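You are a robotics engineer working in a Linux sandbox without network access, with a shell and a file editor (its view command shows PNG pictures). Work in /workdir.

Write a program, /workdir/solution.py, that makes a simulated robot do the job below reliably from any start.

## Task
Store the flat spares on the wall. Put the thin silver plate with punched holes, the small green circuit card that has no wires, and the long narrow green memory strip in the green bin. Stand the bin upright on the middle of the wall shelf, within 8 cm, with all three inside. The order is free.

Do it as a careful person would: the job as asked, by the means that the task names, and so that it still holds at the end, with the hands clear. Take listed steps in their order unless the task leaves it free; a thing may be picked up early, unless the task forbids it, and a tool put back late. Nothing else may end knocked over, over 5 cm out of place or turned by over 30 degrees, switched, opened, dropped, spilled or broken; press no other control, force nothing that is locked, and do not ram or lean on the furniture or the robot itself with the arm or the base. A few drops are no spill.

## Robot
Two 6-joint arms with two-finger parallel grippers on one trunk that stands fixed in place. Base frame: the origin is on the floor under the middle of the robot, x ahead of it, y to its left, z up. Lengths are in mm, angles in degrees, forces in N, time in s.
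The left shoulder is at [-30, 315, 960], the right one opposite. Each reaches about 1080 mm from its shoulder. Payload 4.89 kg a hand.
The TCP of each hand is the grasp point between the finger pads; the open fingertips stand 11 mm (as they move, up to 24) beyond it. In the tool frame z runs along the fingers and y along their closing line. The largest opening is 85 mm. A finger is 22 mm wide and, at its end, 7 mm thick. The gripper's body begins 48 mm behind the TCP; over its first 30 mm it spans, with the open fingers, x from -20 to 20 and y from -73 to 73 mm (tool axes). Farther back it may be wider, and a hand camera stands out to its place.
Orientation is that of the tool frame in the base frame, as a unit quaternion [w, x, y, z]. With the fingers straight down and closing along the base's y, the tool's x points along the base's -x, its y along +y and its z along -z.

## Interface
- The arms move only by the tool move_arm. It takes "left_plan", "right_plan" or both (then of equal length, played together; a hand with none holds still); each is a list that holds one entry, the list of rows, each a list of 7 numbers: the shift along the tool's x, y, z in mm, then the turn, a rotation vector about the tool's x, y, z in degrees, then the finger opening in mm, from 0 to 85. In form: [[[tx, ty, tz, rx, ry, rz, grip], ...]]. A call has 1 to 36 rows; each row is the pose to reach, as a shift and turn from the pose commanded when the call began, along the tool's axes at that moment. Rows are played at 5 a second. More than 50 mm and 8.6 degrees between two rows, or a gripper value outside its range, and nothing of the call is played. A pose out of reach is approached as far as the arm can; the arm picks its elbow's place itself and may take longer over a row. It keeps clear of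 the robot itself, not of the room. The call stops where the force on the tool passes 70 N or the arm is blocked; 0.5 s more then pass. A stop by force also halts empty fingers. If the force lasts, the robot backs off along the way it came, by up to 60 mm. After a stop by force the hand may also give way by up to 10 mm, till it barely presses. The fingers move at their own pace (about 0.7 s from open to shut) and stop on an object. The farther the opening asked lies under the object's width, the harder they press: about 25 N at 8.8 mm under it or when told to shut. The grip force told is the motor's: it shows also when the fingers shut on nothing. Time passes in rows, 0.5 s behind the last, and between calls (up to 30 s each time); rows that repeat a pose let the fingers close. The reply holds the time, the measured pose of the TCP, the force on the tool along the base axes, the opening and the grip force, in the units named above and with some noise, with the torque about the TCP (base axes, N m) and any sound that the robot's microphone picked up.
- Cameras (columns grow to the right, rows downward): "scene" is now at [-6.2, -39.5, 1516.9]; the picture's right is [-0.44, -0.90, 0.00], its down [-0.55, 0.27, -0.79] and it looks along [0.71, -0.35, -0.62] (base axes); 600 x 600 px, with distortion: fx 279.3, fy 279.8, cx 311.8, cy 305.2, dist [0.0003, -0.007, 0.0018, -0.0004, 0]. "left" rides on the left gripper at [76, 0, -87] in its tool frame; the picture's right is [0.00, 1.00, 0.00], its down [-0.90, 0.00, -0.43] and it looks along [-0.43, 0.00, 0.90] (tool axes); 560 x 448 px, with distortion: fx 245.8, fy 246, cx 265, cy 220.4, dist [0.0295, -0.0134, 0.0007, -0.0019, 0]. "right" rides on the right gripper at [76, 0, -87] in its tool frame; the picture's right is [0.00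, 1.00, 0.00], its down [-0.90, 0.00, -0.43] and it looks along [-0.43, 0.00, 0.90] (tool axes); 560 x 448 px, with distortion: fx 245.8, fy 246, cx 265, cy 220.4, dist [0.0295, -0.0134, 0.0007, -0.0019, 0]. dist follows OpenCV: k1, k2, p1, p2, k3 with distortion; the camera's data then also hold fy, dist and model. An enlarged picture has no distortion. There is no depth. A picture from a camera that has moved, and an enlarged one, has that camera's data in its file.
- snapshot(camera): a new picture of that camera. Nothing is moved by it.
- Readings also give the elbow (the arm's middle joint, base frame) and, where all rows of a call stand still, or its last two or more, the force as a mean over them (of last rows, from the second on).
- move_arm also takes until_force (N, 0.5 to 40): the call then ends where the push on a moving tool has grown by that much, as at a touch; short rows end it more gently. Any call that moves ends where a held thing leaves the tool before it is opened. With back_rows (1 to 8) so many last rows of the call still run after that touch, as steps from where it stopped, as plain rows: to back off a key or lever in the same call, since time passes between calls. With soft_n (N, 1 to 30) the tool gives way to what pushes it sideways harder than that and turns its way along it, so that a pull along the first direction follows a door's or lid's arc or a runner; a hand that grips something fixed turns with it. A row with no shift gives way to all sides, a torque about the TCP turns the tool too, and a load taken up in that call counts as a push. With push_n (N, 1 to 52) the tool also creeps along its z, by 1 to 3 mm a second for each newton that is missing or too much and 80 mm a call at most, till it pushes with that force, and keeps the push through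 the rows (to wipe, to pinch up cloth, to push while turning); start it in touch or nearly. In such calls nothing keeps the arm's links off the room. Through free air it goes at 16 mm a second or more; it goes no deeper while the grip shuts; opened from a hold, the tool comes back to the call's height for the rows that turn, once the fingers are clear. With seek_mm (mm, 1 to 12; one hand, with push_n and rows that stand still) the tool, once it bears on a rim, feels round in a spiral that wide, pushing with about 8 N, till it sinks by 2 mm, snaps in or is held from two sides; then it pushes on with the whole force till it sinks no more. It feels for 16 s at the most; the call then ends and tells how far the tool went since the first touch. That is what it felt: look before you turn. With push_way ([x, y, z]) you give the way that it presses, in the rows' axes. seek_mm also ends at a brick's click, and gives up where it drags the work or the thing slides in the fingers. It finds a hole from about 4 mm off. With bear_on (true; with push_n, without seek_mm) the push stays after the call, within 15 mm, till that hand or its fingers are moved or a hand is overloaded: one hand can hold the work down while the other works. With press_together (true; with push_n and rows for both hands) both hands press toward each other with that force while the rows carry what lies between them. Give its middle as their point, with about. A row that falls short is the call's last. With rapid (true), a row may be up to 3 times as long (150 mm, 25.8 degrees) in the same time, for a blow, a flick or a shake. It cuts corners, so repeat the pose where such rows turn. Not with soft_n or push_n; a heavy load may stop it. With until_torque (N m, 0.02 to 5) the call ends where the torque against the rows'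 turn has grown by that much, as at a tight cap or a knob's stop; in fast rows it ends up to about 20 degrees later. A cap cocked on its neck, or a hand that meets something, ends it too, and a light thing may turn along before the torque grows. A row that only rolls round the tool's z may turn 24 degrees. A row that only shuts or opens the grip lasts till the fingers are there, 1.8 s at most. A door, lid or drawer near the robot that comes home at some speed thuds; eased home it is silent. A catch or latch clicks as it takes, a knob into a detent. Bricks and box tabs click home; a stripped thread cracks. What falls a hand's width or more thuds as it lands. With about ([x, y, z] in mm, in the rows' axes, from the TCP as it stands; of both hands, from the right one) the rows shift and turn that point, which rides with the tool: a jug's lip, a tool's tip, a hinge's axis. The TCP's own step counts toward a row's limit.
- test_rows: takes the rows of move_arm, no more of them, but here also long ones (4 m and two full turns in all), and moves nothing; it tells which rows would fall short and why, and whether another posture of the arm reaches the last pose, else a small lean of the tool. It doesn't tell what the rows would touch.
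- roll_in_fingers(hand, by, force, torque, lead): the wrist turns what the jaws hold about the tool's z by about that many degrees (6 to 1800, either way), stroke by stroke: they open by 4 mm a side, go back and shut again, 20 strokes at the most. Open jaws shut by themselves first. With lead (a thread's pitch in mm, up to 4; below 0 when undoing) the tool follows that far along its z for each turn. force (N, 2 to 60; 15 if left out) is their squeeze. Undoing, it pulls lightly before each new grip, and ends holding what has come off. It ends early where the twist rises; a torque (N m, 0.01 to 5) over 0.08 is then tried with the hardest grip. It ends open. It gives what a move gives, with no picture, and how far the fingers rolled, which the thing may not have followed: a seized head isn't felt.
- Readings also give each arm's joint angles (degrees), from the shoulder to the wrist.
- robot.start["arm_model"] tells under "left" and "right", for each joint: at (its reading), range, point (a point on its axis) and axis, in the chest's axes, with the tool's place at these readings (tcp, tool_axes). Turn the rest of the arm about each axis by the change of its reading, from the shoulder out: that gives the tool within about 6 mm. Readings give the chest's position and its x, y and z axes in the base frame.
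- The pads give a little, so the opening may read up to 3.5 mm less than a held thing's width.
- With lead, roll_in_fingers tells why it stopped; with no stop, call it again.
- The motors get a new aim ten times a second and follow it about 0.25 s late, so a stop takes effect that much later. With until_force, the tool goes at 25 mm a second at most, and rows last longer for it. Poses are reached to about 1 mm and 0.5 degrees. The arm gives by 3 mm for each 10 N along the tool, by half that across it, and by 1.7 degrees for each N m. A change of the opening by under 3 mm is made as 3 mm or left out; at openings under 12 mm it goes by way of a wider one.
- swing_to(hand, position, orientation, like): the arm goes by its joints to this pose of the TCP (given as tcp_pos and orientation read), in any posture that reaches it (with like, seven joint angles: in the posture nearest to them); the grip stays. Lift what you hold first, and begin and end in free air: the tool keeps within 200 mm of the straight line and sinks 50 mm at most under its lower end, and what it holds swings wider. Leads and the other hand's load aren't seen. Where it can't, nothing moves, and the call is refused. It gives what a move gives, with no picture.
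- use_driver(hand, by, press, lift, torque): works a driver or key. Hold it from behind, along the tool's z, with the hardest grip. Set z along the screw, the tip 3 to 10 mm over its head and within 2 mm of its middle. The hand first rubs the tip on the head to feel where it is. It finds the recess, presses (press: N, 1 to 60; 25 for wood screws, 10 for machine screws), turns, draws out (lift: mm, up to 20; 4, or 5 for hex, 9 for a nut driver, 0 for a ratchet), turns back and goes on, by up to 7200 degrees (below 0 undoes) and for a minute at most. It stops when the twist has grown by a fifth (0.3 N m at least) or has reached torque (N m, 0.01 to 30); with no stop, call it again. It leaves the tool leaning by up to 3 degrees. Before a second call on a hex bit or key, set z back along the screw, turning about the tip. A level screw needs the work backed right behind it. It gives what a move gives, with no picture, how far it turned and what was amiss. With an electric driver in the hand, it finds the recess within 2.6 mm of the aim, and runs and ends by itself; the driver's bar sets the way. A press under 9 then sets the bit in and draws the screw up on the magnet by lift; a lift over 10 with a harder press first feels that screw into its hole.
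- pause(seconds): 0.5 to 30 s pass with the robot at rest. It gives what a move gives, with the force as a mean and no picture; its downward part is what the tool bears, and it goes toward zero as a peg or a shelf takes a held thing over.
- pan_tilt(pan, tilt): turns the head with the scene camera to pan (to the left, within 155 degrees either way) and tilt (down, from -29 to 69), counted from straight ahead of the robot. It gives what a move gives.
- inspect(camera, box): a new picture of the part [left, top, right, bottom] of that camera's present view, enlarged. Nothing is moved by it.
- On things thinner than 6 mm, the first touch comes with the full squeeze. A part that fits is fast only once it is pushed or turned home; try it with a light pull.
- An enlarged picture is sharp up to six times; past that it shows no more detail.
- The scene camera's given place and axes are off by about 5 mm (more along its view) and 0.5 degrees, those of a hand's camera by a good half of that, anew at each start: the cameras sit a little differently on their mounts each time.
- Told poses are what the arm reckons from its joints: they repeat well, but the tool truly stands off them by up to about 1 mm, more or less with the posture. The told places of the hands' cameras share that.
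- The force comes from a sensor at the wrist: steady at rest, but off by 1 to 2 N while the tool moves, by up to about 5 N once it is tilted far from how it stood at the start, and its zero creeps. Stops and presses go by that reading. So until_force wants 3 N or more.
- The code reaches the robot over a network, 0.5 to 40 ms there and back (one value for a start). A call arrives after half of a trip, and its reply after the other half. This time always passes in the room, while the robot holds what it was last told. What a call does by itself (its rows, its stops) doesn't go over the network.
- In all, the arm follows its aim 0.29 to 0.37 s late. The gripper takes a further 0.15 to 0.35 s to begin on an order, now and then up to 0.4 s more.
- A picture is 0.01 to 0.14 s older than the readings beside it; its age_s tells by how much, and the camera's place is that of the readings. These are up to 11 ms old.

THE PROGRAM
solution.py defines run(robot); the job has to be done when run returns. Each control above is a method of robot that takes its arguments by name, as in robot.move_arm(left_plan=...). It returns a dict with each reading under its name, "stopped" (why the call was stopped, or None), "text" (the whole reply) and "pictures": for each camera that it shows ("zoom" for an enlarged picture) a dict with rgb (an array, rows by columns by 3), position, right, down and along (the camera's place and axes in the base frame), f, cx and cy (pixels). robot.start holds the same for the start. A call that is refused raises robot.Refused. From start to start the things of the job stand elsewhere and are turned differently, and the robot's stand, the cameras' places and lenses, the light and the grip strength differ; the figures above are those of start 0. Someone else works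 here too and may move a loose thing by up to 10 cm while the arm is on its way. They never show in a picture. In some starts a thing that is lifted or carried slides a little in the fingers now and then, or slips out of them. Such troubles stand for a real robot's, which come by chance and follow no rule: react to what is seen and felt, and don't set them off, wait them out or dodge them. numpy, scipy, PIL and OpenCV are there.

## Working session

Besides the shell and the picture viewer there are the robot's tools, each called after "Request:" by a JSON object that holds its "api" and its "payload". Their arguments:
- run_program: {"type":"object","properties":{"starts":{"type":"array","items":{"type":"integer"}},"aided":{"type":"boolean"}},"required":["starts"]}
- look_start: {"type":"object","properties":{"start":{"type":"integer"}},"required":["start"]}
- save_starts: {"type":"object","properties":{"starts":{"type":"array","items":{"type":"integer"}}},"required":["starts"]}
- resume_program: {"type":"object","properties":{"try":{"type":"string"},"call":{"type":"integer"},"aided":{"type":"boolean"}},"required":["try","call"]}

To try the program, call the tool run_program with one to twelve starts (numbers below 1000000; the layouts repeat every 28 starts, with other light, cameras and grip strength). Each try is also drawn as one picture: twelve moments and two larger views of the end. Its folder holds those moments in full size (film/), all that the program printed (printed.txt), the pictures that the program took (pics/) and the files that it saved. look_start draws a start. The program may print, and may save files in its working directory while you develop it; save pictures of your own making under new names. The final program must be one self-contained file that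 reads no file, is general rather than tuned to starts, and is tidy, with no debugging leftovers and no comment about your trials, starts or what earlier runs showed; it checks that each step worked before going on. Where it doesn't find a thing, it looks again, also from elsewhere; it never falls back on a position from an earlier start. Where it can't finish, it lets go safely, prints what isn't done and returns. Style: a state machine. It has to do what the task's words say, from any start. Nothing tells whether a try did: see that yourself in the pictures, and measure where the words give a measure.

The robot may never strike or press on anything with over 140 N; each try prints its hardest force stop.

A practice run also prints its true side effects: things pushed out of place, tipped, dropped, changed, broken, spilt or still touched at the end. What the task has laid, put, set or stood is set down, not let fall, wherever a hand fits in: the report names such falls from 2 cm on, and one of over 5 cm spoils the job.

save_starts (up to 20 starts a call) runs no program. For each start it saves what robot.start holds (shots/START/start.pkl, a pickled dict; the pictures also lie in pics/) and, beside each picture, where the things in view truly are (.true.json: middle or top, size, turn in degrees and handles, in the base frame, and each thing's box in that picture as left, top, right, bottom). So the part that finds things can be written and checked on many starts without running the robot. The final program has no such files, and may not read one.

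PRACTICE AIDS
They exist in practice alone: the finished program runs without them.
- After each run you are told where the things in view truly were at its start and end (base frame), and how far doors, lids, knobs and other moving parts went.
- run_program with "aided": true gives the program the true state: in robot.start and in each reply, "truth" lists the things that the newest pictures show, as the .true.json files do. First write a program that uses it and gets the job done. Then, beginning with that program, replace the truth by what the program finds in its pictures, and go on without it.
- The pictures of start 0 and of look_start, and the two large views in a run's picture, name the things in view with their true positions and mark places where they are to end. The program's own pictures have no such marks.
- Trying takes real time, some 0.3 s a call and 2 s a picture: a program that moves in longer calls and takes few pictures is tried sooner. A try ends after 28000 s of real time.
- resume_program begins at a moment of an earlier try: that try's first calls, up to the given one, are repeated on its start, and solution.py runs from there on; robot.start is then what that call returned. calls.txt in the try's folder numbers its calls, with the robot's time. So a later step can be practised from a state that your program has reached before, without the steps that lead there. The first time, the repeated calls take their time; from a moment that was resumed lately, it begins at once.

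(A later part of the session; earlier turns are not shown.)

View /workdir/pics/h.png

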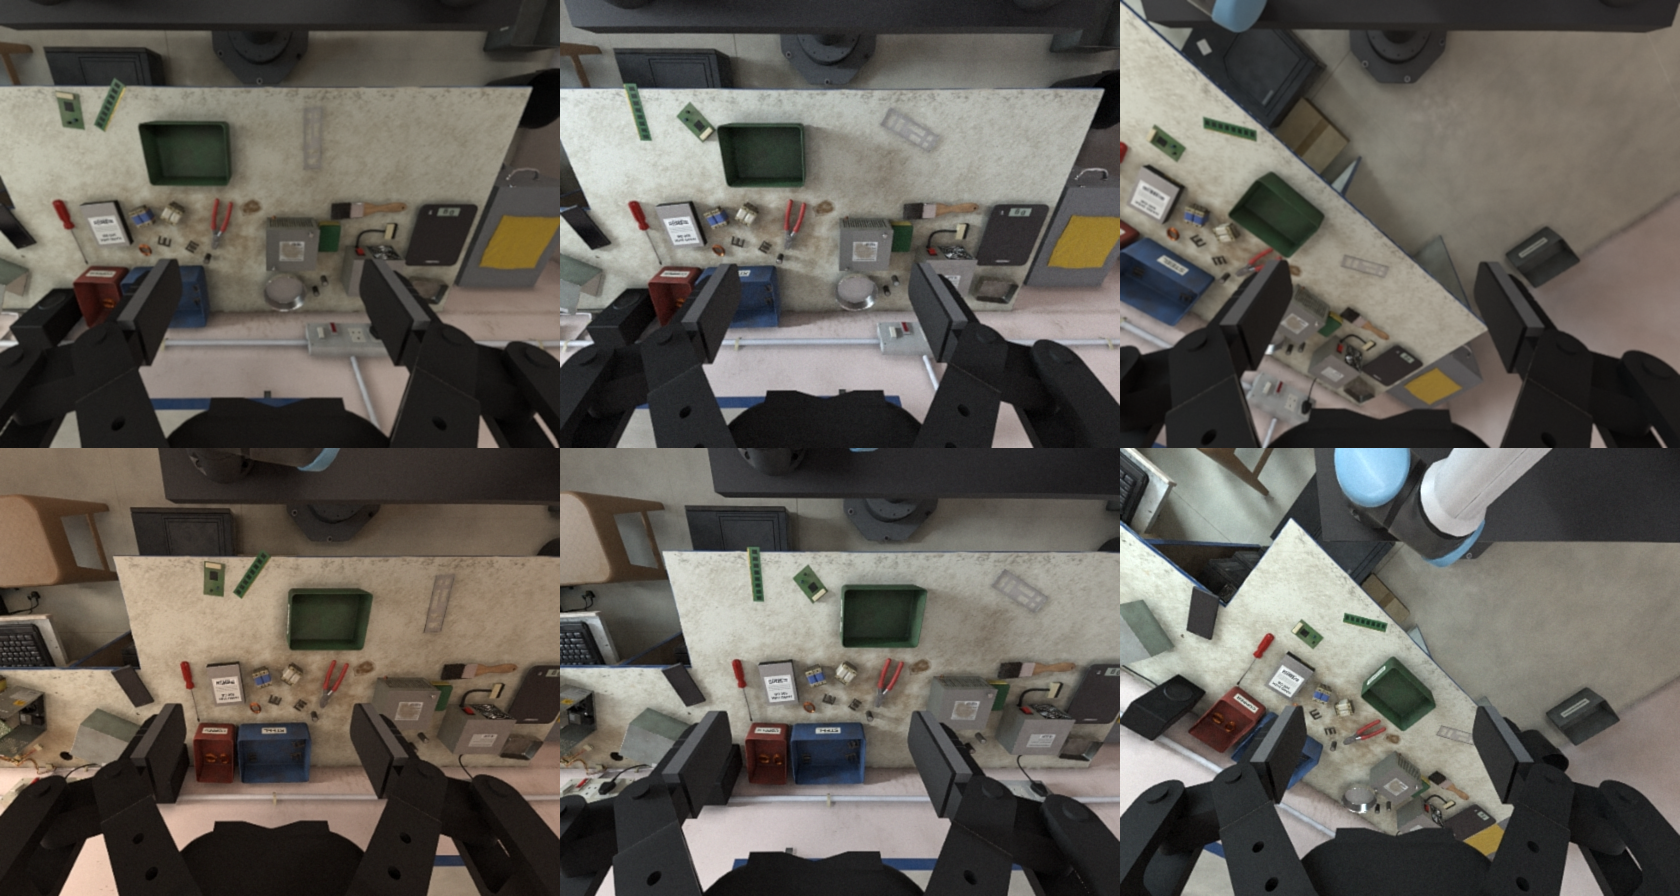

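```bash
mkdir -p /workdir/dev; cd /workdir; cat > dev/kin.py <<'E'
import numpy as np
from scipy.spatial.transform import Rotation as Rot
def turn(axis,deg): return Rot.from_rotvec(np.asarray(axis,float)*np.radians(deg)).as_matrix()
class Kin:
    def __init__(s,m,chest):
        idx=[i for i,a in enumerate(m['axis']) if np.any(a)]
        s.idx=idx
        s.q0=np.array(m['at'])[idx]; s.lim=np.array(m['range'])[idx]
        s.P=np.array(m['point'])[idx]+chest; A=np.array(m['axis'])[idx]; s.A=A/np.linalg.norm(A,axis=1)[:,None]
        s.tcp=np.array(m['tcp'])+chest; s.R=Rot.from_matrix(np.array(m['tool_axes']).T).as_matrix()
    def fk(s,q):
        Rs=Rot.from_rotvec(s.A*np.radians(q-s.q0)[:,None]).as_matrix()
        R=np.eye(3);t=np.zeros(3);P=[];A=[]
        for Ri,p,a in zip(Rs,s.P,s.A):
            P.append(R@p+t);A.append(R@a)
            t=t+R@(p-Ri@p);R=R@Ri
        return R@s.tcp+t,R@s.R,np.array(P),np.array(A)
    def ik(s,p,R,q,n=60):
        q=q.copy()
        for _ in range(n):
            x,Q,P,A=s.fk(q)
            e=np.r_[(p-x)/300,Rot.from_matrix(R@Q.T).as_rotvec()]
            if np.linalg.norm(e)<1e-3: return q
            J=np.vstack([np.cross(A,x-P).T/300,A.T])
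            d=np.linalg.solve(J.T@J+1e-4*np.eye(6),J.T@e)
            q+=np.degrees(d*min(1,0.3/np.abs(d).max()))
        return None
def down(yaw): return turn([0,0,1],yaw)@np.diag([-1.,1,-1])
E
cat > dev/reach.py <<'E'
import pickle,sys; sys.path.insert(0,'dev')
from kin import *
np.set_printoptions(precision=0,suppress=True,linewidth=200)
d=pickle.load(open('shots/1/start.pkl','rb'))
K=Kin(d['arm_model']['right'],np.array(d['chest position']))
for b,sh,yaw in [((608,-353),(934,-693),-45),((430,-170),(900,-180),0),((380,-220),(850,-230),0),((380,-120),(850,-130),0),((430,-70),(900,-80),0)]:
    print(b,sh)
    for side in (1,-1):
        for th in (25,30,35,40,45,50,60):
            Z=turn([0,0,1],yaw); R=Z@turn([0,1,0],-th)@down(0)
            q1=K.ik(np.r_[b,825]+Z@[0,99*side,0],R,K.q0); q2=K.ik(np.r_[sh,1198+65+25]+Z@[0,99*side,0],R,K.q0)
            if q2 is not None: print('  ',side,th,q1,q2)
E
python3 dev/reach.py
```

```text
(608, -353) (934, -693)
   1 60 [ 17.  47. 111. 198. 140.  43.] [-14.  61.   4. 122. 117.  17.]
   -1 35 [ -6.  23. 140. 192. 111.  34.] [-29.  44.  21.  99.  99.  13.]
   -1 40 [ -4.  27. 141. 200. 115.  33.] [-29.  39.  33. 111. 100.  12.]
   -1 45 [ -3.  31. 141. 209. 118.  33.] [-29.  36.  41. 121. 101.  12.]
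   -1 50 [ -1.  35. 141. 217. 122.  32.] [-28.  34.  48. 131. 103.  11.]
   -1 60 [  2.  45. 139. 234. 129.  28.] [-28.  32.  57. 148. 105.   9.]
(430, -170) (900, -180)
   1 40 [ 39.  28. 137. 198. 114.  32.] [ 16.  49.  15. 103. 100.  13.]
   1 45 [ 41.  32. 137. 206. 118.  31.] [ 17.  44.  28. 116. 102.  12.]
   1 50 [ 42.  36. 137. 215. 121.  30.] [ 17.  41.  37. 126. 103.  11.]
   1 60 [ 45.  45. 136. 231. 128.  27.] [ 17.  38.  48. 145. 105.   9.]
   -1 30 [  4.  15. 156. 200.  92.   3.] [ 1. 41. 24. 95. 90.  0.]
   -1 35 [  4.  21. 158. 213.  92.   3.] [  1.  36.  36. 107.  90.   0.]
   -1 40 [  4.  28. 159. 227.  93.   3.] [  1.  32.  44. 117.  90.   0.]
   -1 45 [  5.  37. 160. 242.  93.   3.] [  1.  30.  51. 126.  90.   0.]
   -1 50 [  5.  46. 160. 256.  94.   3.] [  1.  28.  57. 135.  90.   0.]
   -1 60 [  6.  62. 158. 279.  95.   3.] [  1.  27.  66. 153.  91.   0.]
(380, -220) (850, -230)
   1 30 [ 34.  17. 145. 188. 106.  31.] [13. 40. 26. 95. 96. 11.]
   1 35 [ 36.  21. 147. 197. 110.  31.] [ 13.  35.  37. 106.  97.  11.]
   1 40 [ 38.  25. 148. 206. 113.  31.] [ 13.  32.  45. 116.  99.  10.]
   1 45 [ 40.  30. 148. 216. 117.  31.] [ 14.  30.  52. 125. 100.  10.]
   1 50 [ 42.  36. 148. 225. 121.  30.] [ 14.  28.  57. 134. 101.   9.]
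   1 60 [ 45.  47. 146. 243. 128.  26.] [ 15.  27.  66. 152. 103.   7.]
   -1 25 [ -9.   3. 164. 192.  86.  -8.] [-4. 32. 36. 93. 88. -3.]
   -1 30 [-10.  11. 168. 208.  85.  -9.] [ -4.  28.  45. 103.  88.  -3.]
   -1 35 [-11.  25. 170. 230.  84.  -9.] [ -4.  25.  53. 113.  88.  -3.]
   -1 40 [-12.  47. 173. 259.  82. -10.] [ -4.  22.  59. 122.  87.  -3.]
   -1 45 [-14.  73. 173. 290.  80. -10.] [ -4.  21.  65. 130.  87.  -3.]
   -1 50 [-16.  91. 172. 312.  78. -10.] [ -4.  19.  70. 139.  87.  -3.]
   -1 60 [ -21. -124.  193.  128.   72.  -11.] [ -4.  18.  78. 156.  86.  -2.]
(380, -120) (850, -130)
   1 35 [ 48.  25. 133. 183. 115.  42.] [ 21.  49.  11.  94. 102.  17.]
   1 40 [ 50.  28. 134. 190. 119.  42.] [ 21.  42.  27. 108. 103.  17.]
   1 45 [ 51.  31. 134. 198. 123.  41.] [ 22.  39.  37. 118. 105.  16.]
   1 50 [ 53.  35. 134. 205. 128.  40.] [ 22.  37.  44. 128. 107.  15.]
   1 60 [ 56.  44. 132. 220. 136.  36.] [ 23.  34.  53. 146. 110.  12.]
   -1 25 [ 16.   9. 155. 188.  97.  14.] [ 5. 37. 28. 90. 92.  4.]
   -1 30 [ 17.  14. 157. 200.  98.  15.] [  5.  32.  39. 101.  92.   4.]
   -1 35 [ 18.  20. 159. 212. 100.  15.] [  5.  29.  47. 111.  93.   4.]
   -1 40 [ 20.  28. 160. 226. 103.  15.] [  5.  26.  54. 120.  93.   4.]
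   -1 45 [ 21.  36. 161. 240. 105.  15.] [  5.  24.  60. 129.  94.   4.]
   -1 50 [ 23.  45. 160. 253. 107.  15.] [  5.  23.  65. 138.  94.   3.]
   -1 60 [ 26.  59. 157. 274. 112.  13.] [  6.  21.  73. 155.  95.   3.]
(430, -70) (900, -80)
   1 60 [ 54.  46. 122. 213. 135.  35.] [ 25.  49.  29. 135. 111.  13.]
   -1 35 [ 24.  22. 148. 202. 104.  20.] [  9.  42.  24. 101.  95.   7.]
   -1 40 [ 26.  26. 149. 212. 106.  20.] [  9.  38.  35. 113.  96.   7.]
   -1 45 [ 27.  32. 149. 223. 109.  20.] [  9.  35.  43. 123.  96.   6.]
   -1 50 [ 28.  37. 149. 233. 111.  19.] [  9.  33.  50. 132.  97.   6.]
   -1 60 [ 31.  49. 147. 252. 116.  17.] [  9.  31.  59. 150.  98.   5.]
```

```bash
cd /workdir; cat > dev/base.py <<'E'
def quat_R(q): return Rot.from_quat([q[1],q[2],q[3],q[0]]).as_matrix()
def ext(w): return 11+np.sqrt(57.5**2-(37-(85.4-w)/2)**2)-44
class Arm:
    def __init__(s,robot,side):
        s.robot=robot;s.side=side;s.r=robot.start;s.grip=85
    @property
    def p(s): return np.array(s.r[s.side+'_tcp_pos'])
    @property
    def R(s): return quat_R(s.r[s.side+'_orientation'])
    def show(s,tag):
        r=s.r;k=s.side
        print(tag,r['time'],r[k+'_tcp_pos'],'F',r[k+'_ft_force'],'T',r[k+'_wrist_torque'],'w',r[k+'_gripper_width'],r[k+'_finger_force'],r['stopped'],np.round(r[k+'_joint angles']),r.get('sound'))
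    def go(s,p=None,R=None,grip=None,step=45,hold=0,tag='go',**kw):
        p0,R0=s.p,s.R
        p=p0 if p is None else np.array(p,float);R=R0 if R is None else R
        if grip is not None: s.grip=grip
        d=R0.T@(p-p0);w=np.degrees(Rot.from_matrix(R0.T@R).as_rotvec())
        n=max(1,int(np.ceil(max(np.linalg.norm(d)/step,np.linalg.norm(w)/8))))
        rows=[[*map(float,d*(i+1)/n),*map(float,w*(i+1)/n),float(s.grip)] for i in range(n)]
        rows+=[rows[-1]]*hold
        s.r=s.robot.move_arm(**{s.side+'_plan':[rows]},**kw);s.show(tag);return s.r
E
cat > dev/ex1.py <<'E'
def run(robot):
    T={t['name']:t for t in robot.start['truth']['things']} if isinstance(robot.start['truth'],dict) else {t['name']:t for t in robot.start['truth']}
    L=Arm(robot,'left');A=Arm(robot,'right')
    z=robot.inspect(camera='left',box=[200,60,420,230]); print({k:(v if k!='rgb' else v.shape) for k,v in z['pictures']['zoom'].items()}, z.keys())
    r=L.go([250,750,1370],down(60)); print(r['text'], r['pictures'].keys())
    b=np.array(T['board bin']['centre'])
    for name,w,off in (('port plate',48,90),('memory module',30,0),('scrap card',55,0)):
        t=T[name];c=np.array(t['centre']);yaw=(t['yaw']+off+90)%180-90
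        R=down(yaw)
        A.go([c[0],c[1],950],R,85)
        A.go([c[0],c[1],860],R,85)
        robot.inspect(camera='right',box=[140,30,400,330])
        A.go([c[0],c[1],760+ext(w+14)+8],R,w+14,hold=2)
        A.go([c[0],c[1],760+ext(w+14)-6],R,step=1,until_force=4,tag='touch'); print(A.r['text'])
        A.r=robot.pause(seconds=0.5);A.show('pause')
        A.go(A.p+[0,0,1.5],R,hold=2)
        A.go(None,None,w-9,hold=3,tag='close')
        robot.snapshot(camera='right')
        A.go(A.p+[0,0,30],step=15,hold=2,tag='lift')
        robot.snapshot(camera='right')
        A.go([c[0],c[1],900])
        R=down(90 if yaw>0 else -90)
        A.go([b[0],b[1],900],R)
        robot.snapshot(camera='right')
        A.go([b[0],b[1],800],R)
        A.go([b[0],b[1],775],R,step=1,until_force=4,tag='place')
        robot.inspect(camera='scene',box=[240,280,420,460])
        A.go(A.p+[0,0,1],None,w+8,hold=2,tag='open')
        A.go([b[0],b[1],950],R)
        robot.snapshot(camera='right')
    R=turn([0,1,0],-40)@down(0)
    g=np.array([b[0]-5,b[1]-99,845-16])
    A.go(g-R[:,2]*90,R,30)
    A.go(g,R,30,step=20)
    robot.snapshot(camera='right');robot.snapshot(camera='scene')
    A.go(None,None,0,hold=3,tag='close')
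    A.go(g+[0,0,30],R,step=10,hold=3,tag='lift')
    robot.snapshot(camera='right');robot.snapshot(camera='scene')
    s=np.array(T['parts shelf']['top'])
    h=s+[-5,-99,85-16]
    A.go(h+[-230,0,30],R,step=30,hold=2)
    robot.snapshot(camera='right');robot.snapshot(camera='scene')
    A.go(h+[0,0,30],R,step=30,hold=2)
    robot.snapshot(camera='right');robot.inspect(camera='scene',box=[160,60,420,260])
    A.go(h+[0,0,-10],R,step=2,until_force=6,tag='set')
    robot.snapshot(camera='right');robot.inspect(camera='scene',box=[160,60,420,260])
    A.go(None,None,25,hold=2)
    A.go(A.p-R[:,2]*100,R,step=20)
    robot.snapshot(camera='right');robot.inspect(camera='scene',box=[160,60,420,260])
E
cat dev/kin.py dev/base.py dev/ex1.py > solution.py
```

```text
(no output)
```

Request:
{"api": "run_program", "payload": {"starts": [1], "aided": true}}

```text
start 1: the program ran to its end; ended at 105 s after 83 calls; force stops 0; side effects: none; picture: runs/003_start1/film.png
truly, at the start (base frame, mm): port plate middle [401.0, 150.0, 761.0], turned -86.0 degrees; board bin middle [430.0, -170.0, 802.0], turned 0.0 degrees; scrap card middle [334.0, -469.0, 766.0], turned -7.0 degrees; memory module middle [323.0, -369.0, 761.0], turned 143.0 degrees; parts shelf top [900.0, -180.0, 1198.0], turned -90.0 degrees
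truly, at the end (base frame, mm): port plate middle [403.0, -158.0, 765.0], turned 0.0 degrees; board bin middle [430.0, -170.0, 802.0], turned 0.0 degrees; scrap card middle [334.0, -470.0, 766.0], turned -7.0 degrees; memory module middle [323.0, -369.0, 761.0], turned 143.0 degrees; parts shelf top [900.0, -180.0, 1198.0], turned -90.0 degrees
truly, parts that move: supply rocker switch turns from -11 (shut) to 11 (open) degrees: -11 at the start, -11 to -11 on the way, -11 at the end
close 69.5 [333.8, -469.4, 782.3] F [-2.1, 1.0, 14.8] T [0.07, 0.06, 0.0] w 46.5 5.5 None [-39.  -1.   0. 158. 157.  90. -32.] None
lift 70.8 [333.5, -469.4, 805.8] F [0.5, -0.6, 0.1] T [0.09, 0.1, -0.01] w 45.3 0.1 stopped in row 3 (right hand): the held thing left the tool; the commanded pose is now the measured one [-39.  -9.   0. 157. 148.  90. -32.] None
go 72.1 [333.6, -469.1, 900.0] F [-0.2, -0.3, -0.9] T [0.04, -0.03, 0.0] w 45.3 0.0 None [-39. -28.   0. 147. 120.  90. -32.] None
go 74.9 [429.6, -169.3, 899.9] F [0.0, -0.5, -0.2] T [0.06, 0.01, 0.0] w 45.3 0.1 None [ 17.   3.   0. 126. 128.  90. 107.] None
go 76.2 [431.4, -170.0, 800.3] F [-0.1, 0.3, -0.2] T [-0.02, 0.0, 0.01] w 45.3 0.1 None [ 16.  15.   0. 132. 147.  90. 106.] None
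place 79.8 [431.2, -170.0, 788.1] F [-0.3, -0.8, 0.3] T [0.07, 0.02, 0.01] w 45.3 0.8 stopped in row 16 (right hand): the force on the tool changed by as much as was asked; the commanded pose now lies on the row's line, as far along as the tool got [ 16.  17.   0. 132. 149.  90. 106.] None
open 81.1 [431.0, -170.0, 789.3] F [0.5, 0.3, -0.4] T [-0.05, 0.09, 0.02] w 63.3 0.1 None [ 16.  17.   0. 132. 149.  90. 106.] None
go 82.5 [428.7, -170.6, 949.9] F [-0.3, -0.4, -0.5] T [0.06, -0.02, 0.0] w 63.3 0.0 None [ 16.  -2.   0. 122. 120.  90. 106.] None
go 85.6 [374.4, -257.2, 904.9] F [-0.3, 0.4, -0.1] T [-0.07, -0.05, -0.05] w 30.0 0.0 None [ 13. -11.   0. 159. 183. 101.  21.] None
go 86.4 [375.6, -257.0, 902.8] F [0.2, 0.3, -0.1] T [-0.05, 0.01, -0.03] w 30.0 0.0 None [ 13. -10.   0. 159. 183. 101.  21.] None
close 88.5 [375.5, -257.0, 902.9] F [0.1, 0.2, 0.2] T [-0.03, 0.03, -0.03] w 0.0 32.5 None [ 13. -10.   0. 159. 183. 101.  21.] None
lift 89.3 [375.5, -257.0, 902.9] F [0.1, -0.2, 0.0] T [0.0, 0.01, 0.01] w 0.0 31.9 None [ 13. -10.   0. 159. 183. 101.  21.] None
go 93.8 [664.2, -279.7, 1297.2] F [-0.2, -0.4, -1.1] T [0.01, -0.13, -0.01] w 0.0 32.3 None [  1.  -2.   0.  88. 125.  90.   1.] None
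go 96.5 [895.0, -278.7, 1296.9] F [-0.7, -0.6, -0.4] T [0.03, -0.12, 0.04] w 0.0 32.1 None [  1.  32.   0.  44. 116.  91.   0.] None
set 101.2 [895.1, -278.7, 1257.0] F [-0.3, 0.0, 0.4] T [-0.03, -0.01, -0.01] w 0.0 31.5 None [  1.  30.   0.  52. 123.  90.   1.] None
go 102.9 [895.1, -278.7, 1257.0] F [-0.2, -0.3, 0.4] T [0.0, 0.01, 0.02] w 24.9 0.0 None [  1.  30.   0.  52. 123.  90.   1.] None
go 104.7 [831.3, -279.2, 1332.9] F [-0.3, -0.5, -0.9] T [0.02, -0.12, 0.02] w 24.9 0.1 None [  1.  22.   0.  53. 115.  90.   1.] None
```

```bash
cd /workdir; cut -c1-260 runs/003_start1/printed.txt | head -80; ls runs/003_start1 runs/003_start1/pics
```

```text
{'position': array([ 310. ,   25.7, 1455.3]), 'right': array([-0.001 ,  1.    ,  0.0028]), 'down': array([ 9.027e-01, -3.000e-04,  4.302e-01]), 'along': array([ 0.4302,  0.003 , -0.9027]), 'f': 629.0, 'cx': 165.6, 'cy': 413.8, 'age_s': 0.116, 'rgb': (445, 560,
go 5.0 [250.6, 749.8, 1370.2] F [-0.7, 0.0, -0.2] T [-0.01, -0.08, 0.0] w 85.2 0.0 None [-80.  -8.   0.  62.  54.  90. -20.] None
time: 5.0
left_tcp_pos: [250.6, 749.8, 1370.2]
left_orientation: [-0.003, -0.5, 0.866, 0.001]
left_ft_force: [-0.7, 0.0, -0.2]
left_wrist_torque: [-0.01, -0.08, 0.0]
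left_gripper_width: 85.2
left_finger_force: 0.0
left_joint angles: [-80.4, -8.0, 0.0, 61.8, 53.7, 90.2, -20.4]
left_elbow: [56.7, 360.3, 1380.9]
right_tcp_pos: [339.8, -331.5, 1367.4]
right_orientation: [0.0, -0.001, 1.0, 0.001]
right_ft_force: [-0.1, -0.5, -0.5]
right_wrist_torque: [0.07, -0.02, 0.0]
right_gripper_width: 85.2
right_finger_force: 0.0
right_joint angles: [-9.7, -19.5, 0.0, 70.1, 50.6, 89.9, -9.7]
right_elbow: [-78.9, -389.1, 1361.0]
left joints allow a turn about the tool's z of: [150.0, -190.0]
chest position: [0.2, -0.0, 960.1]
chest axes: [[1.0, 0.0, 0.0], [0.0, 1.0, -0.0001], [0.0, 0.0001, 1.0]]
head pan, tilt: [-13.9, 42.1] dict_keys([])
go 8.6 [400.9, 149.7, 949.3] F [-0.3, 0.2, -1.2] T [-0.01, -0.03, 0.01] w 85.2 0.0 None [ 48.  26.   0.  86. 112.  90.  44.] None
go 9.6 [401.0, 150.0, 860.1] F [-0.2, -0.2, -0.2] T [0.01, -0.02, 0.03] w 85.2 0.0 None [ 47.  32.   0.  92. 124.  90.  43.] None
go 11.1 [401.3, 149.8, 786.5] F [-0.2, -0.6, -0.2] T [0.09, -0.01, 0.01] w 62.4 0.0 None [ 48.  38.   0.  95. 133.  90.  44.] None
touch 13.9 [401.4, 149.9, 777.5] F [-0.2, -0.3, -0.8] T [0.03, -0.02, 0.0] w 62.4 0.2 stopped in row 11 (right hand): the force on the tool changed by as much as was asked; the commanded pose now lies on the row's line, as far along as the tool got [ 48.  39. 
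time: 13.9
left_tcp_pos: [250.2, 749.0, 1369.8]
left_orientation: [-0.003, -0.5, 0.866, 0.001]
left_ft_force: [0.5, 0.2, -0.6]
left_wrist_torque: [-0.03, 0.09, -0.02]
left_gripper_width: 85.2
left_finger_force: 0.1
left_joint angles: [-80.5, -8.1, 0.0, 61.9, 53.7, 90.2, -20.5]
left_elbow: [56.9, 359.9, 1380.9]
right_tcp_pos: [401.4, 149.9, 777.5]
right_orientation: [0.001, -0.033, 0.999, 0.001]
right_ft_force: [-0.2, -0.3, -0.8]
right_wrist_torque: [0.03, -0.02, 0.0]
right_gripper_width: 62.4
right_finger_force: 0.2
right_joint angles: [47.5, 39.0, 0.0, 94.8, 133.8, 90.0, 43.6]
right_elbow: [236.1, -217.9, 1290.1]
right joints allow a turn about the tool's z of: [130.0, -210.0]
chest position: [0.2, -0.1, 960.1]
chest axes: [[1.0, 0.0, 0.0], [0.0, 1.0, 0.0], [0.0, 0.0, 1.0]]
head pan, tilt: [-13.9, 42.1]
stopped in row 11 (right hand): the force on the tool changed by as much as was asked; the commanded pose now lies on the row's line, as far along as the tool got
pause 14.9 [401.4, 150.0, 777.5] F [-0.1, 0.2, -0.7] T [-0.03, 0.0, 0.01] w 62.4 0.0 None [ 47.  39.   0.  95. 134.  90.  44.] None
go 16.1 [401.3, 150.4, 778.6] F [-0.1, -0.3, -0.4] T [0.04, -0.01, 0.01] w 62.4 0.1 None [ 48.  39.   0.  94. 133.  90.  43.] None
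close 18.1 [401.4, 150.4, 780.8] F [0.0, 0.2, 3.5] T [0.08, 0.02, -0.01] w 48.0 41.1 None [ 47.  39.   0.  94. 133.  90.  43.] None
lift 19.6 [401.2, 150.1, 809.1] F [-0.3, -0.1, -0.5] T [0.02, -0.03, -0.01] w 48.0 41.1 None [ 47.  36.   0.  94. 130.  90.  43.] None
go 20.9 [401.1, 149.8, 900.0] F [-0.1, -0.4, -0.9] T [0.05, -0.01, -0.02] w 48.0 40.9 None [ 47.  29.   0.  89. 118.  90.  43.] None
go 23.7 [428.8, -169.7, 900.6] F [0.1, -0.1, -0.4] T [0.0, 0.05, 0.0] w 48.0 41.2 None [ 17.   2.   0. 126. 129.  90. -73.] None
go 24.9 [430.2, -169.5, 800.4] F [-0.8, -0.2, -0.9] T [0.02, -0.09, 0.02] w 48.0 41.7 None [ 17.  15.   0. 132. 147.  90. -73.] None
place 29.3 [429.5, -169.5, 785.3] F [-0.2, -0.1, 0.3] T [-0.05, -0.01, 0.01] w 48.0 40.8 stopped in row 19 (right hand): the force on the tool changed by as much as was asked; the commanded pose now lies on the row's line, as far along as the tool got [ 17.  1
open 30.6 [429.7, -169.8, 786.2] F [-0.1, -0.2, -0.7] T [0.01, 0.0, 0.0] w 56.7 0.0 None [ 16.  17.   0. 132. 150.  90. -73.] None
go 32.0 [430.7, -169.6, 949.4] F [-0.4, 0.1, -0.9] T [-0.01, -0.04, 0.0] w 56.7 0.0 None [ 17.  -2.   0. 121. 119.  90. -74.] None
go 35.8 [323.1, -369.0, 950.6] F [0.2, 0.2, -0.2] T [-0.03, 0.06, 0.01] w 85.2 0.0 None [-19. -35.   0. 142. 107.  90.  18.] None
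go 37.1 [322.4, -369.5, 860.7] F [0.2, 0.3, 0.1] T [-0.05, 0.04, 0.02] w 85.2 0.0 None [-19. -24.   0. 153. 128.  90.  18.] None
go 39.1 [323.5, -369.3, 790.0] F [-0.2, 0.0, -0.6] T [0.0, -0.01, 0.01] w 44.4 0.1 None [-19.  -6.   0. 159. 154.  90.  18.] None
touch 41.0 [323.4, -369.3, 786.7] F [-0.3, 0.0, -0.3] T [0.0, -0.03, 0.02] w 44.4 0.1 None [-19.  -4.   0. 160. 155.  90.  18.] None
time: 41.0
left_tcp_pos: [250.1, 749.0, 1369.8]
left_orientation: [-0.003, -0.5, 0.866, 0.001]
left_ft_force: [-0.6, 0.0, 0.2]
left_wrist_torque: [0.0, -0.06, 0.0]
left_gripper_width: 85.2
left_finger_force: 0.1
left_joint angles: [-80.5, -8.1, 0.0, 61.9, 53.7, 90.2, -20.5]
left_elbow: [56.9, 359.9, 1380.9]
right_tcp_pos: [323.4, -369.3, 786.7]
right_orientation: [0.003, 0.317, 0.948, -0.003]
right_ft_force: [-0.3, 0.0, -0.3]
right_wrist_torque: [0.0, -0.03, 0.02]
right_gripper_width: 44.4
right_finger_force: 0.1
right_joint angles: [-18.8, -4.5, 0.0, 159.6, 155.4, 90.3, 18.3]
right_elbow: [31.1, -403.2, 1384.0]
runs/003_start1:
calls.txt
film
film.png
pics
printed.txt
solution.py

runs/003_start1/pics:
000_left.json
000_left.png
000_right.json
000_right.png
000_scene.json
000_scene.png
001_zoom.json
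001_zoom.png
006_zoom.json
006_zoom.png
013_right.json
013_right.png
016_right.json
016_right.png
019_right.json
019_right.png
023_zoom.json
023_zoom.png
027_right.json
027_right.png
031_zoom.json
031_zoom.png
038_right.json
038_right.png
041_right.json
041_right.png
044_right.json
044_right.png
048_zoom.json
048_zoom.png
051_right.json
051_right.png
055_zoom.json
055_zoom.png
062_right.json
062_right.png
065_right.json
065_right.png
068_right.json
068_right.png
072_zoom.json
072_zoom.png
076_right.json
076_right.png
079_right.json
079_right.png
080_scene.json
080_scene.png
083_right.json
083_right.png
084_scene.json
084_scene.png
086_right.json
086_right.png
087_scene.json
087_scene.png
089_right.json
089_right.png
090_zoom.json
090_zoom.png
093_right.json
093_right.png
094_zoom.json
094_zoom.png
097_right.json
097_right.png
098_zoom.json
098_zoom.png
```

View /workdir/runs/003_start1/film.png

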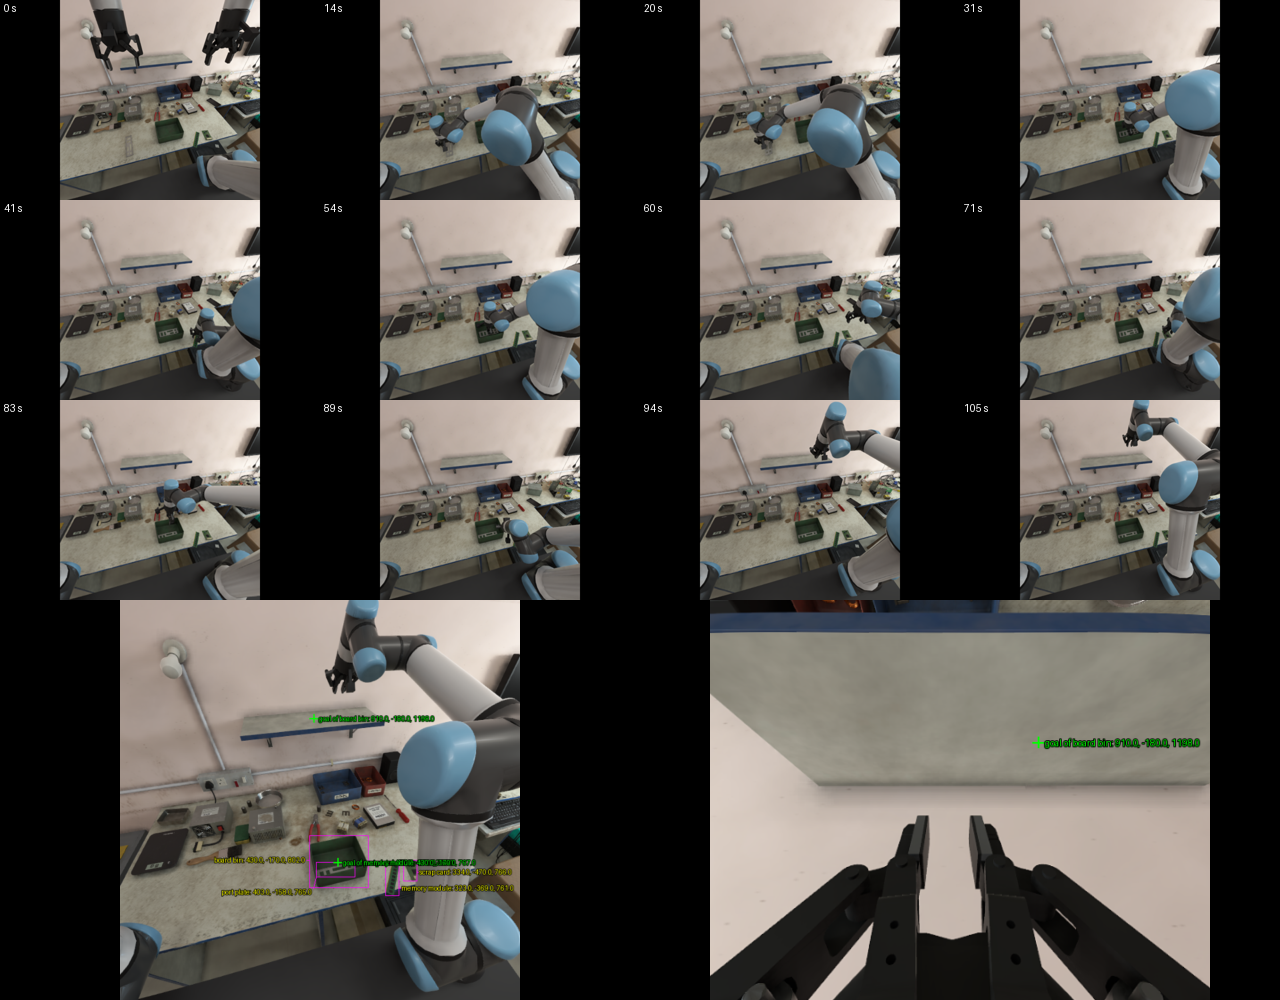

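```bash
cd /workdir; grep -E '^(go|touch|pause|close|lift|place|open|set|stopped|row|the|right hand)' runs/003_start1/printed.txt | sed -n 17,48p | cut -c1-230; sed -n 80,90p runs/003_start1/printed.txt | cut -c1-400
cat > dev/mont.py <<'E'
import sys
from PIL import Image, ImageDraw
out,cols,w=sys.argv[1],int(sys.argv[2]),int(sys.argv[3]);fs=sys.argv[4:]
ims=[Image.open(f).convert('RGB') for f in fs];ims=[i.resize((w,int(i.height*w/i.width)),Image.LANCZOS) for i in ims]
h=max(i.height for i in ims);W=Image.new('RGB',(cols*w,h*((len(ims)+cols-1)//cols)))
for k,i in enumerate(ims):
    ImageDraw.Draw(i).text((3,3),fs[k].replace('runs/','').replace('/pics',''),fill=(255,255,0));W.paste(i,(k%cols*w,k//cols*h))
W.save(out)
E
cd runs/003_start1/pics; python3 /workdir/dev/mont.py /workdir/pics/a.png 3 520 001_zoom.png 006_zoom.png 031_zoom.png 055_zoom.png 062_right.png 016_right.png 019_right.png 023_zoom.png 027_right.png
```

```text
go 35.8 [323.1, -369.0, 950.6] F [0.2, 0.2, -0.2] T [-0.03, 0.06, 0.01] w 85.2 0.0 None [-19. -35.   0. 142. 107.  90.  18.] None
go 37.1 [322.4, -369.5, 860.7] F [0.2, 0.3, 0.1] T [-0.05, 0.04, 0.02] w 85.2 0.0 None [-19. -24.   0. 153. 128.  90.  18.] None
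go 39.1 [323.5, -369.3, 790.0] F [-0.2, 0.0, -0.6] T [0.0, -0.01, 0.01] w 44.4 0.1 None [-19.  -6.   0. 159. 154.  90.  18.] None
touch 41.0 [323.4, -369.3, 786.7] F [-0.3, 0.0, -0.3] T [0.0, -0.03, 0.02] w 44.4 0.1 None [-19.  -4.   0. 160. 155.  90.  18.] None
right hand out of reach, approached as far as the arm can: row 6 (row 6: the arm would meet the robot's body; short by 3.0 mm and 0.0 degrees)
pause 42.0 [323.5, -369.3, 786.7] F [-0.5, -0.1, -0.4] T [0.0, -0.06, 0.02] w 44.4 0.1 None [-19.  -4.   0. 160. 155.  90.  18.] None
go 43.2 [323.5, -369.8, 788.9] F [-0.8, 0.0, -0.4] T [-0.01, -0.08, 0.0] w 44.4 0.1 None [-19.  -5.   0. 159. 154.  90.  18.] None
close 45.1 [323.5, -369.8, 788.9] F [-0.4, -0.2, -0.6] T [0.0, -0.04, 0.01] w 20.4 0.1 None [-19.  -5.   0. 159. 154.  90.  18.] None
lift 46.5 [323.0, -369.1, 818.4] F [0.4, -0.3, -0.4] T [0.04, 0.07, -0.01] w 20.4 0.1 None [-19. -15.   0. 157. 142.  90.  18.] None
go 47.6 [323.2, -369.3, 900.1] F [-0.3, -0.2, -1.0] T [0.03, -0.02, -0.01] w 20.4 0.0 None [-19. -30.   0. 148. 118.  90.  18.] None
go 49.6 [429.7, -169.3, 899.4] F [-0.5, -0.2, -1.2] T [0.01, -0.07, 0.01] w 20.4 0.0 None [ 17.   3.   0. 126. 128.  90. 107.] None
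go 50.9 [431.2, -170.2, 800.8] F [-1.0, -0.3, -0.3] T [0.03, -0.13, 0.01] w 20.4 0.1 None [ 17.  15.   0. 132. 147.  90. 107.] None
place 54.0 [431.0, -170.0, 790.5] F [-0.1, -0.4, 0.2] T [0.06, 0.01, 0.01] w 20.4 0.1 stopped in row 13 (right hand): the force on the tool changed by as much as was asked; the commanded pose now lies on the row's line, as far alo
open 55.3 [431.0, -170.3, 791.7] F [0.1, 0.0, -0.3] T [-0.01, 0.03, 0.01] w 38.4 0.0 None [ 17.  17.   0. 132. 148.  90. 107.] None
go 56.7 [429.1, -170.0, 949.5] F [0.1, -0.8, -0.5] T [0.09, 0.02, -0.01] w 38.4 0.0 None [ 17.  -2.   0. 122. 120.  90. 107.] None
go 59.6 [334.4, -469.0, 950.4] F [-0.1, 0.0, -0.3] T [-0.01, 0.01, 0.01] w 85.2 0.0 None [-39. -32.   0. 141. 109.  90. -32.] None
go 60.8 [334.8, -469.3, 860.3] F [0.1, 0.6, -0.1] T [-0.08, 0.03, 0.01] w 85.2 0.1 None [-39. -21.   0. 152. 130.  90. -32.] None
go 62.3 [334.1, -469.2, 785.0] F [-0.3, -0.5, -0.8] T [0.06, -0.04, 0.02] w 69.3 0.0 None [-39.  -2.   0. 158. 156.  90. -32.] None
touch 65.1 [334.2, -469.6, 776.3] F [-0.4, -0.1, -0.2] T [-0.01, -0.06, -0.01] w 69.3 0.1 stopped in row 11 (right hand): the force on the tool changed by as much as was asked; the commanded pose now lies on the row's line, as far
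stopped in row 11 (right hand): the force on the tool changed by as much as was asked; the commanded pose now lies on the row's line, as far along as the tool got
pause 66.1 [334.1, -469.5, 776.3] F [-0.2, 0.2, -0.4] T [-0.06, -0.02, 0.01] w 69.3 0.0 None [-39.   1.   0. 159. 160.  90. -32.] None
go 67.3 [334.1, -469.5, 777.2] F [-0.2, 0.0, -0.2] T [-0.01, -0.03, 0.0] w 69.3 0.0 None [-39.   0.   0. 159. 159.  90. -32.] None
close 69.5 [333.8, -469.4, 782.3] F [-2.1, 1.0, 14.8] T [0.07, 0.06, 0.0] w 46.5 5.5 None [-39.  -1.   0. 158. 157.  90. -32.] None
lift 70.8 [333.5, -469.4, 805.8] F [0.5, -0.6, 0.1] T [0.09, 0.1, -0.01] w 45.3 0.1 stopped in row 3 (right hand): the held thing left the tool; the commanded pose is now the measured one [-39.  -9.   0. 157. 148.  90. -32.] None
go 72.1 [333.6, -469.1, 900.0] F [-0.2, -0.3, -0.9] T [0.04, -0.03, 0.0] w 45.3 0.0 None [-39. -28.   0. 147. 120.  90. -32.] None
go 74.9 [429.6, -169.3, 899.9] F [0.0, -0.5, -0.2] T [0.06, 0.01, 0.0] w 45.3 0.1 None [ 17.   3.   0. 126. 128.  90. 107.] None
go 76.2 [431.4, -170.0, 800.3] F [-0.1, 0.3, -0.2] T [-0.02, 0.0, 0.01] w 45.3 0.1 None [ 16.  15.   0. 132. 147.  90. 106.] None
place 79.8 [431.2, -170.0, 788.1] F [-0.3, -0.8, 0.3] T [0.07, 0.02, 0.01] w 45.3 0.8 stopped in row 16 (right hand): the force on the tool changed by as much as was asked; the commanded pose now lies on the row's line, as far alo
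open 81.1 [431.0, -170.0, 789.3] F [0.5, 0.3, -0.4] T [-0.05, 0.09, 0.02] w 63.3 0.1 None [ 16.  17.   0. 132. 149.  90. 106.] None
go 82.5 [428.7, -170.6, 949.9] F [-0.3, -0.4, -0.5] T [0.06, -0.02, 0.0] w 63.3 0.0 None [ 16.  -2.   0. 122. 120.  90. 106.] None
go 85.6 [374.4, -257.2, 904.9] F [-0.3, 0.4, -0.1] T [-0.07, -0.05, -0.05] w 30.0 0.0 None [ 13. -11.   0. 159. 183. 101.  21.] None
go 86.4 [375.6, -257.0, 902.8] F [0.2, 0.3, -0.1] T [-0.05, 0.01, -0.03] w 30.0 0.0 None [ 13. -10.   0. 159. 183. 101.  21.] None
right_elbow: [31.1, -403.2, 1384.0]
right hand out of reach, approached as far as the arm can: row 6 (row 6: the arm would meet the robot's body; short by 3.0 mm and 0.0 degrees)
right joints allow a turn about the tool's z of: [0.0, -190.0]
chest position: [0.2, -0.1, 960.1]
chest axes: [[1.0, 0.0, 0.0], [0.0, 1.0, 0.0], [0.0, 0.0, 1.0]]
head pan, tilt: [-13.9, 42.1]
pause 42.0 [323.5, -369.3, 786.7] F [-0.5, -0.1, -0.4] T [0.0, -0.06, 0.02] w 44.4 0.1 None [-19.  -4.   0. 160. 155.  90.  18.] None
go 43.2 [323.5, -369.8, 788.9] F [-0.8, 0.0, -0.4] T [-0.01, -0.08, 0.0] w 44.4 0.1 None [-19.  -5.   0. 159. 154.  90.  18.] None
close 45.1 [323.5, -369.8, 788.9] F [-0.4, -0.2, -0.6] T [0.0, -0.04, 0.01] w 20.4 0.1 None [-19.  -5.   0. 159. 154.  90.  18.] None
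lift 46.5 [323.0, -369.1, 818.4] F [0.4, -0.3, -0.4] T [0.04, 0.07, -0.01] w 20.4 0.1 None [-19. -15.   0. 157. 142.  90.  18.] None
go 47.6 [323.2, -369.3, 900.1] F [-0.3, -0.2, -1.0] T [0.03, -0.02, -0.01] w 20.4 0.0 None [-19. -30.   0. 148. 118.  90.  18.] None
```

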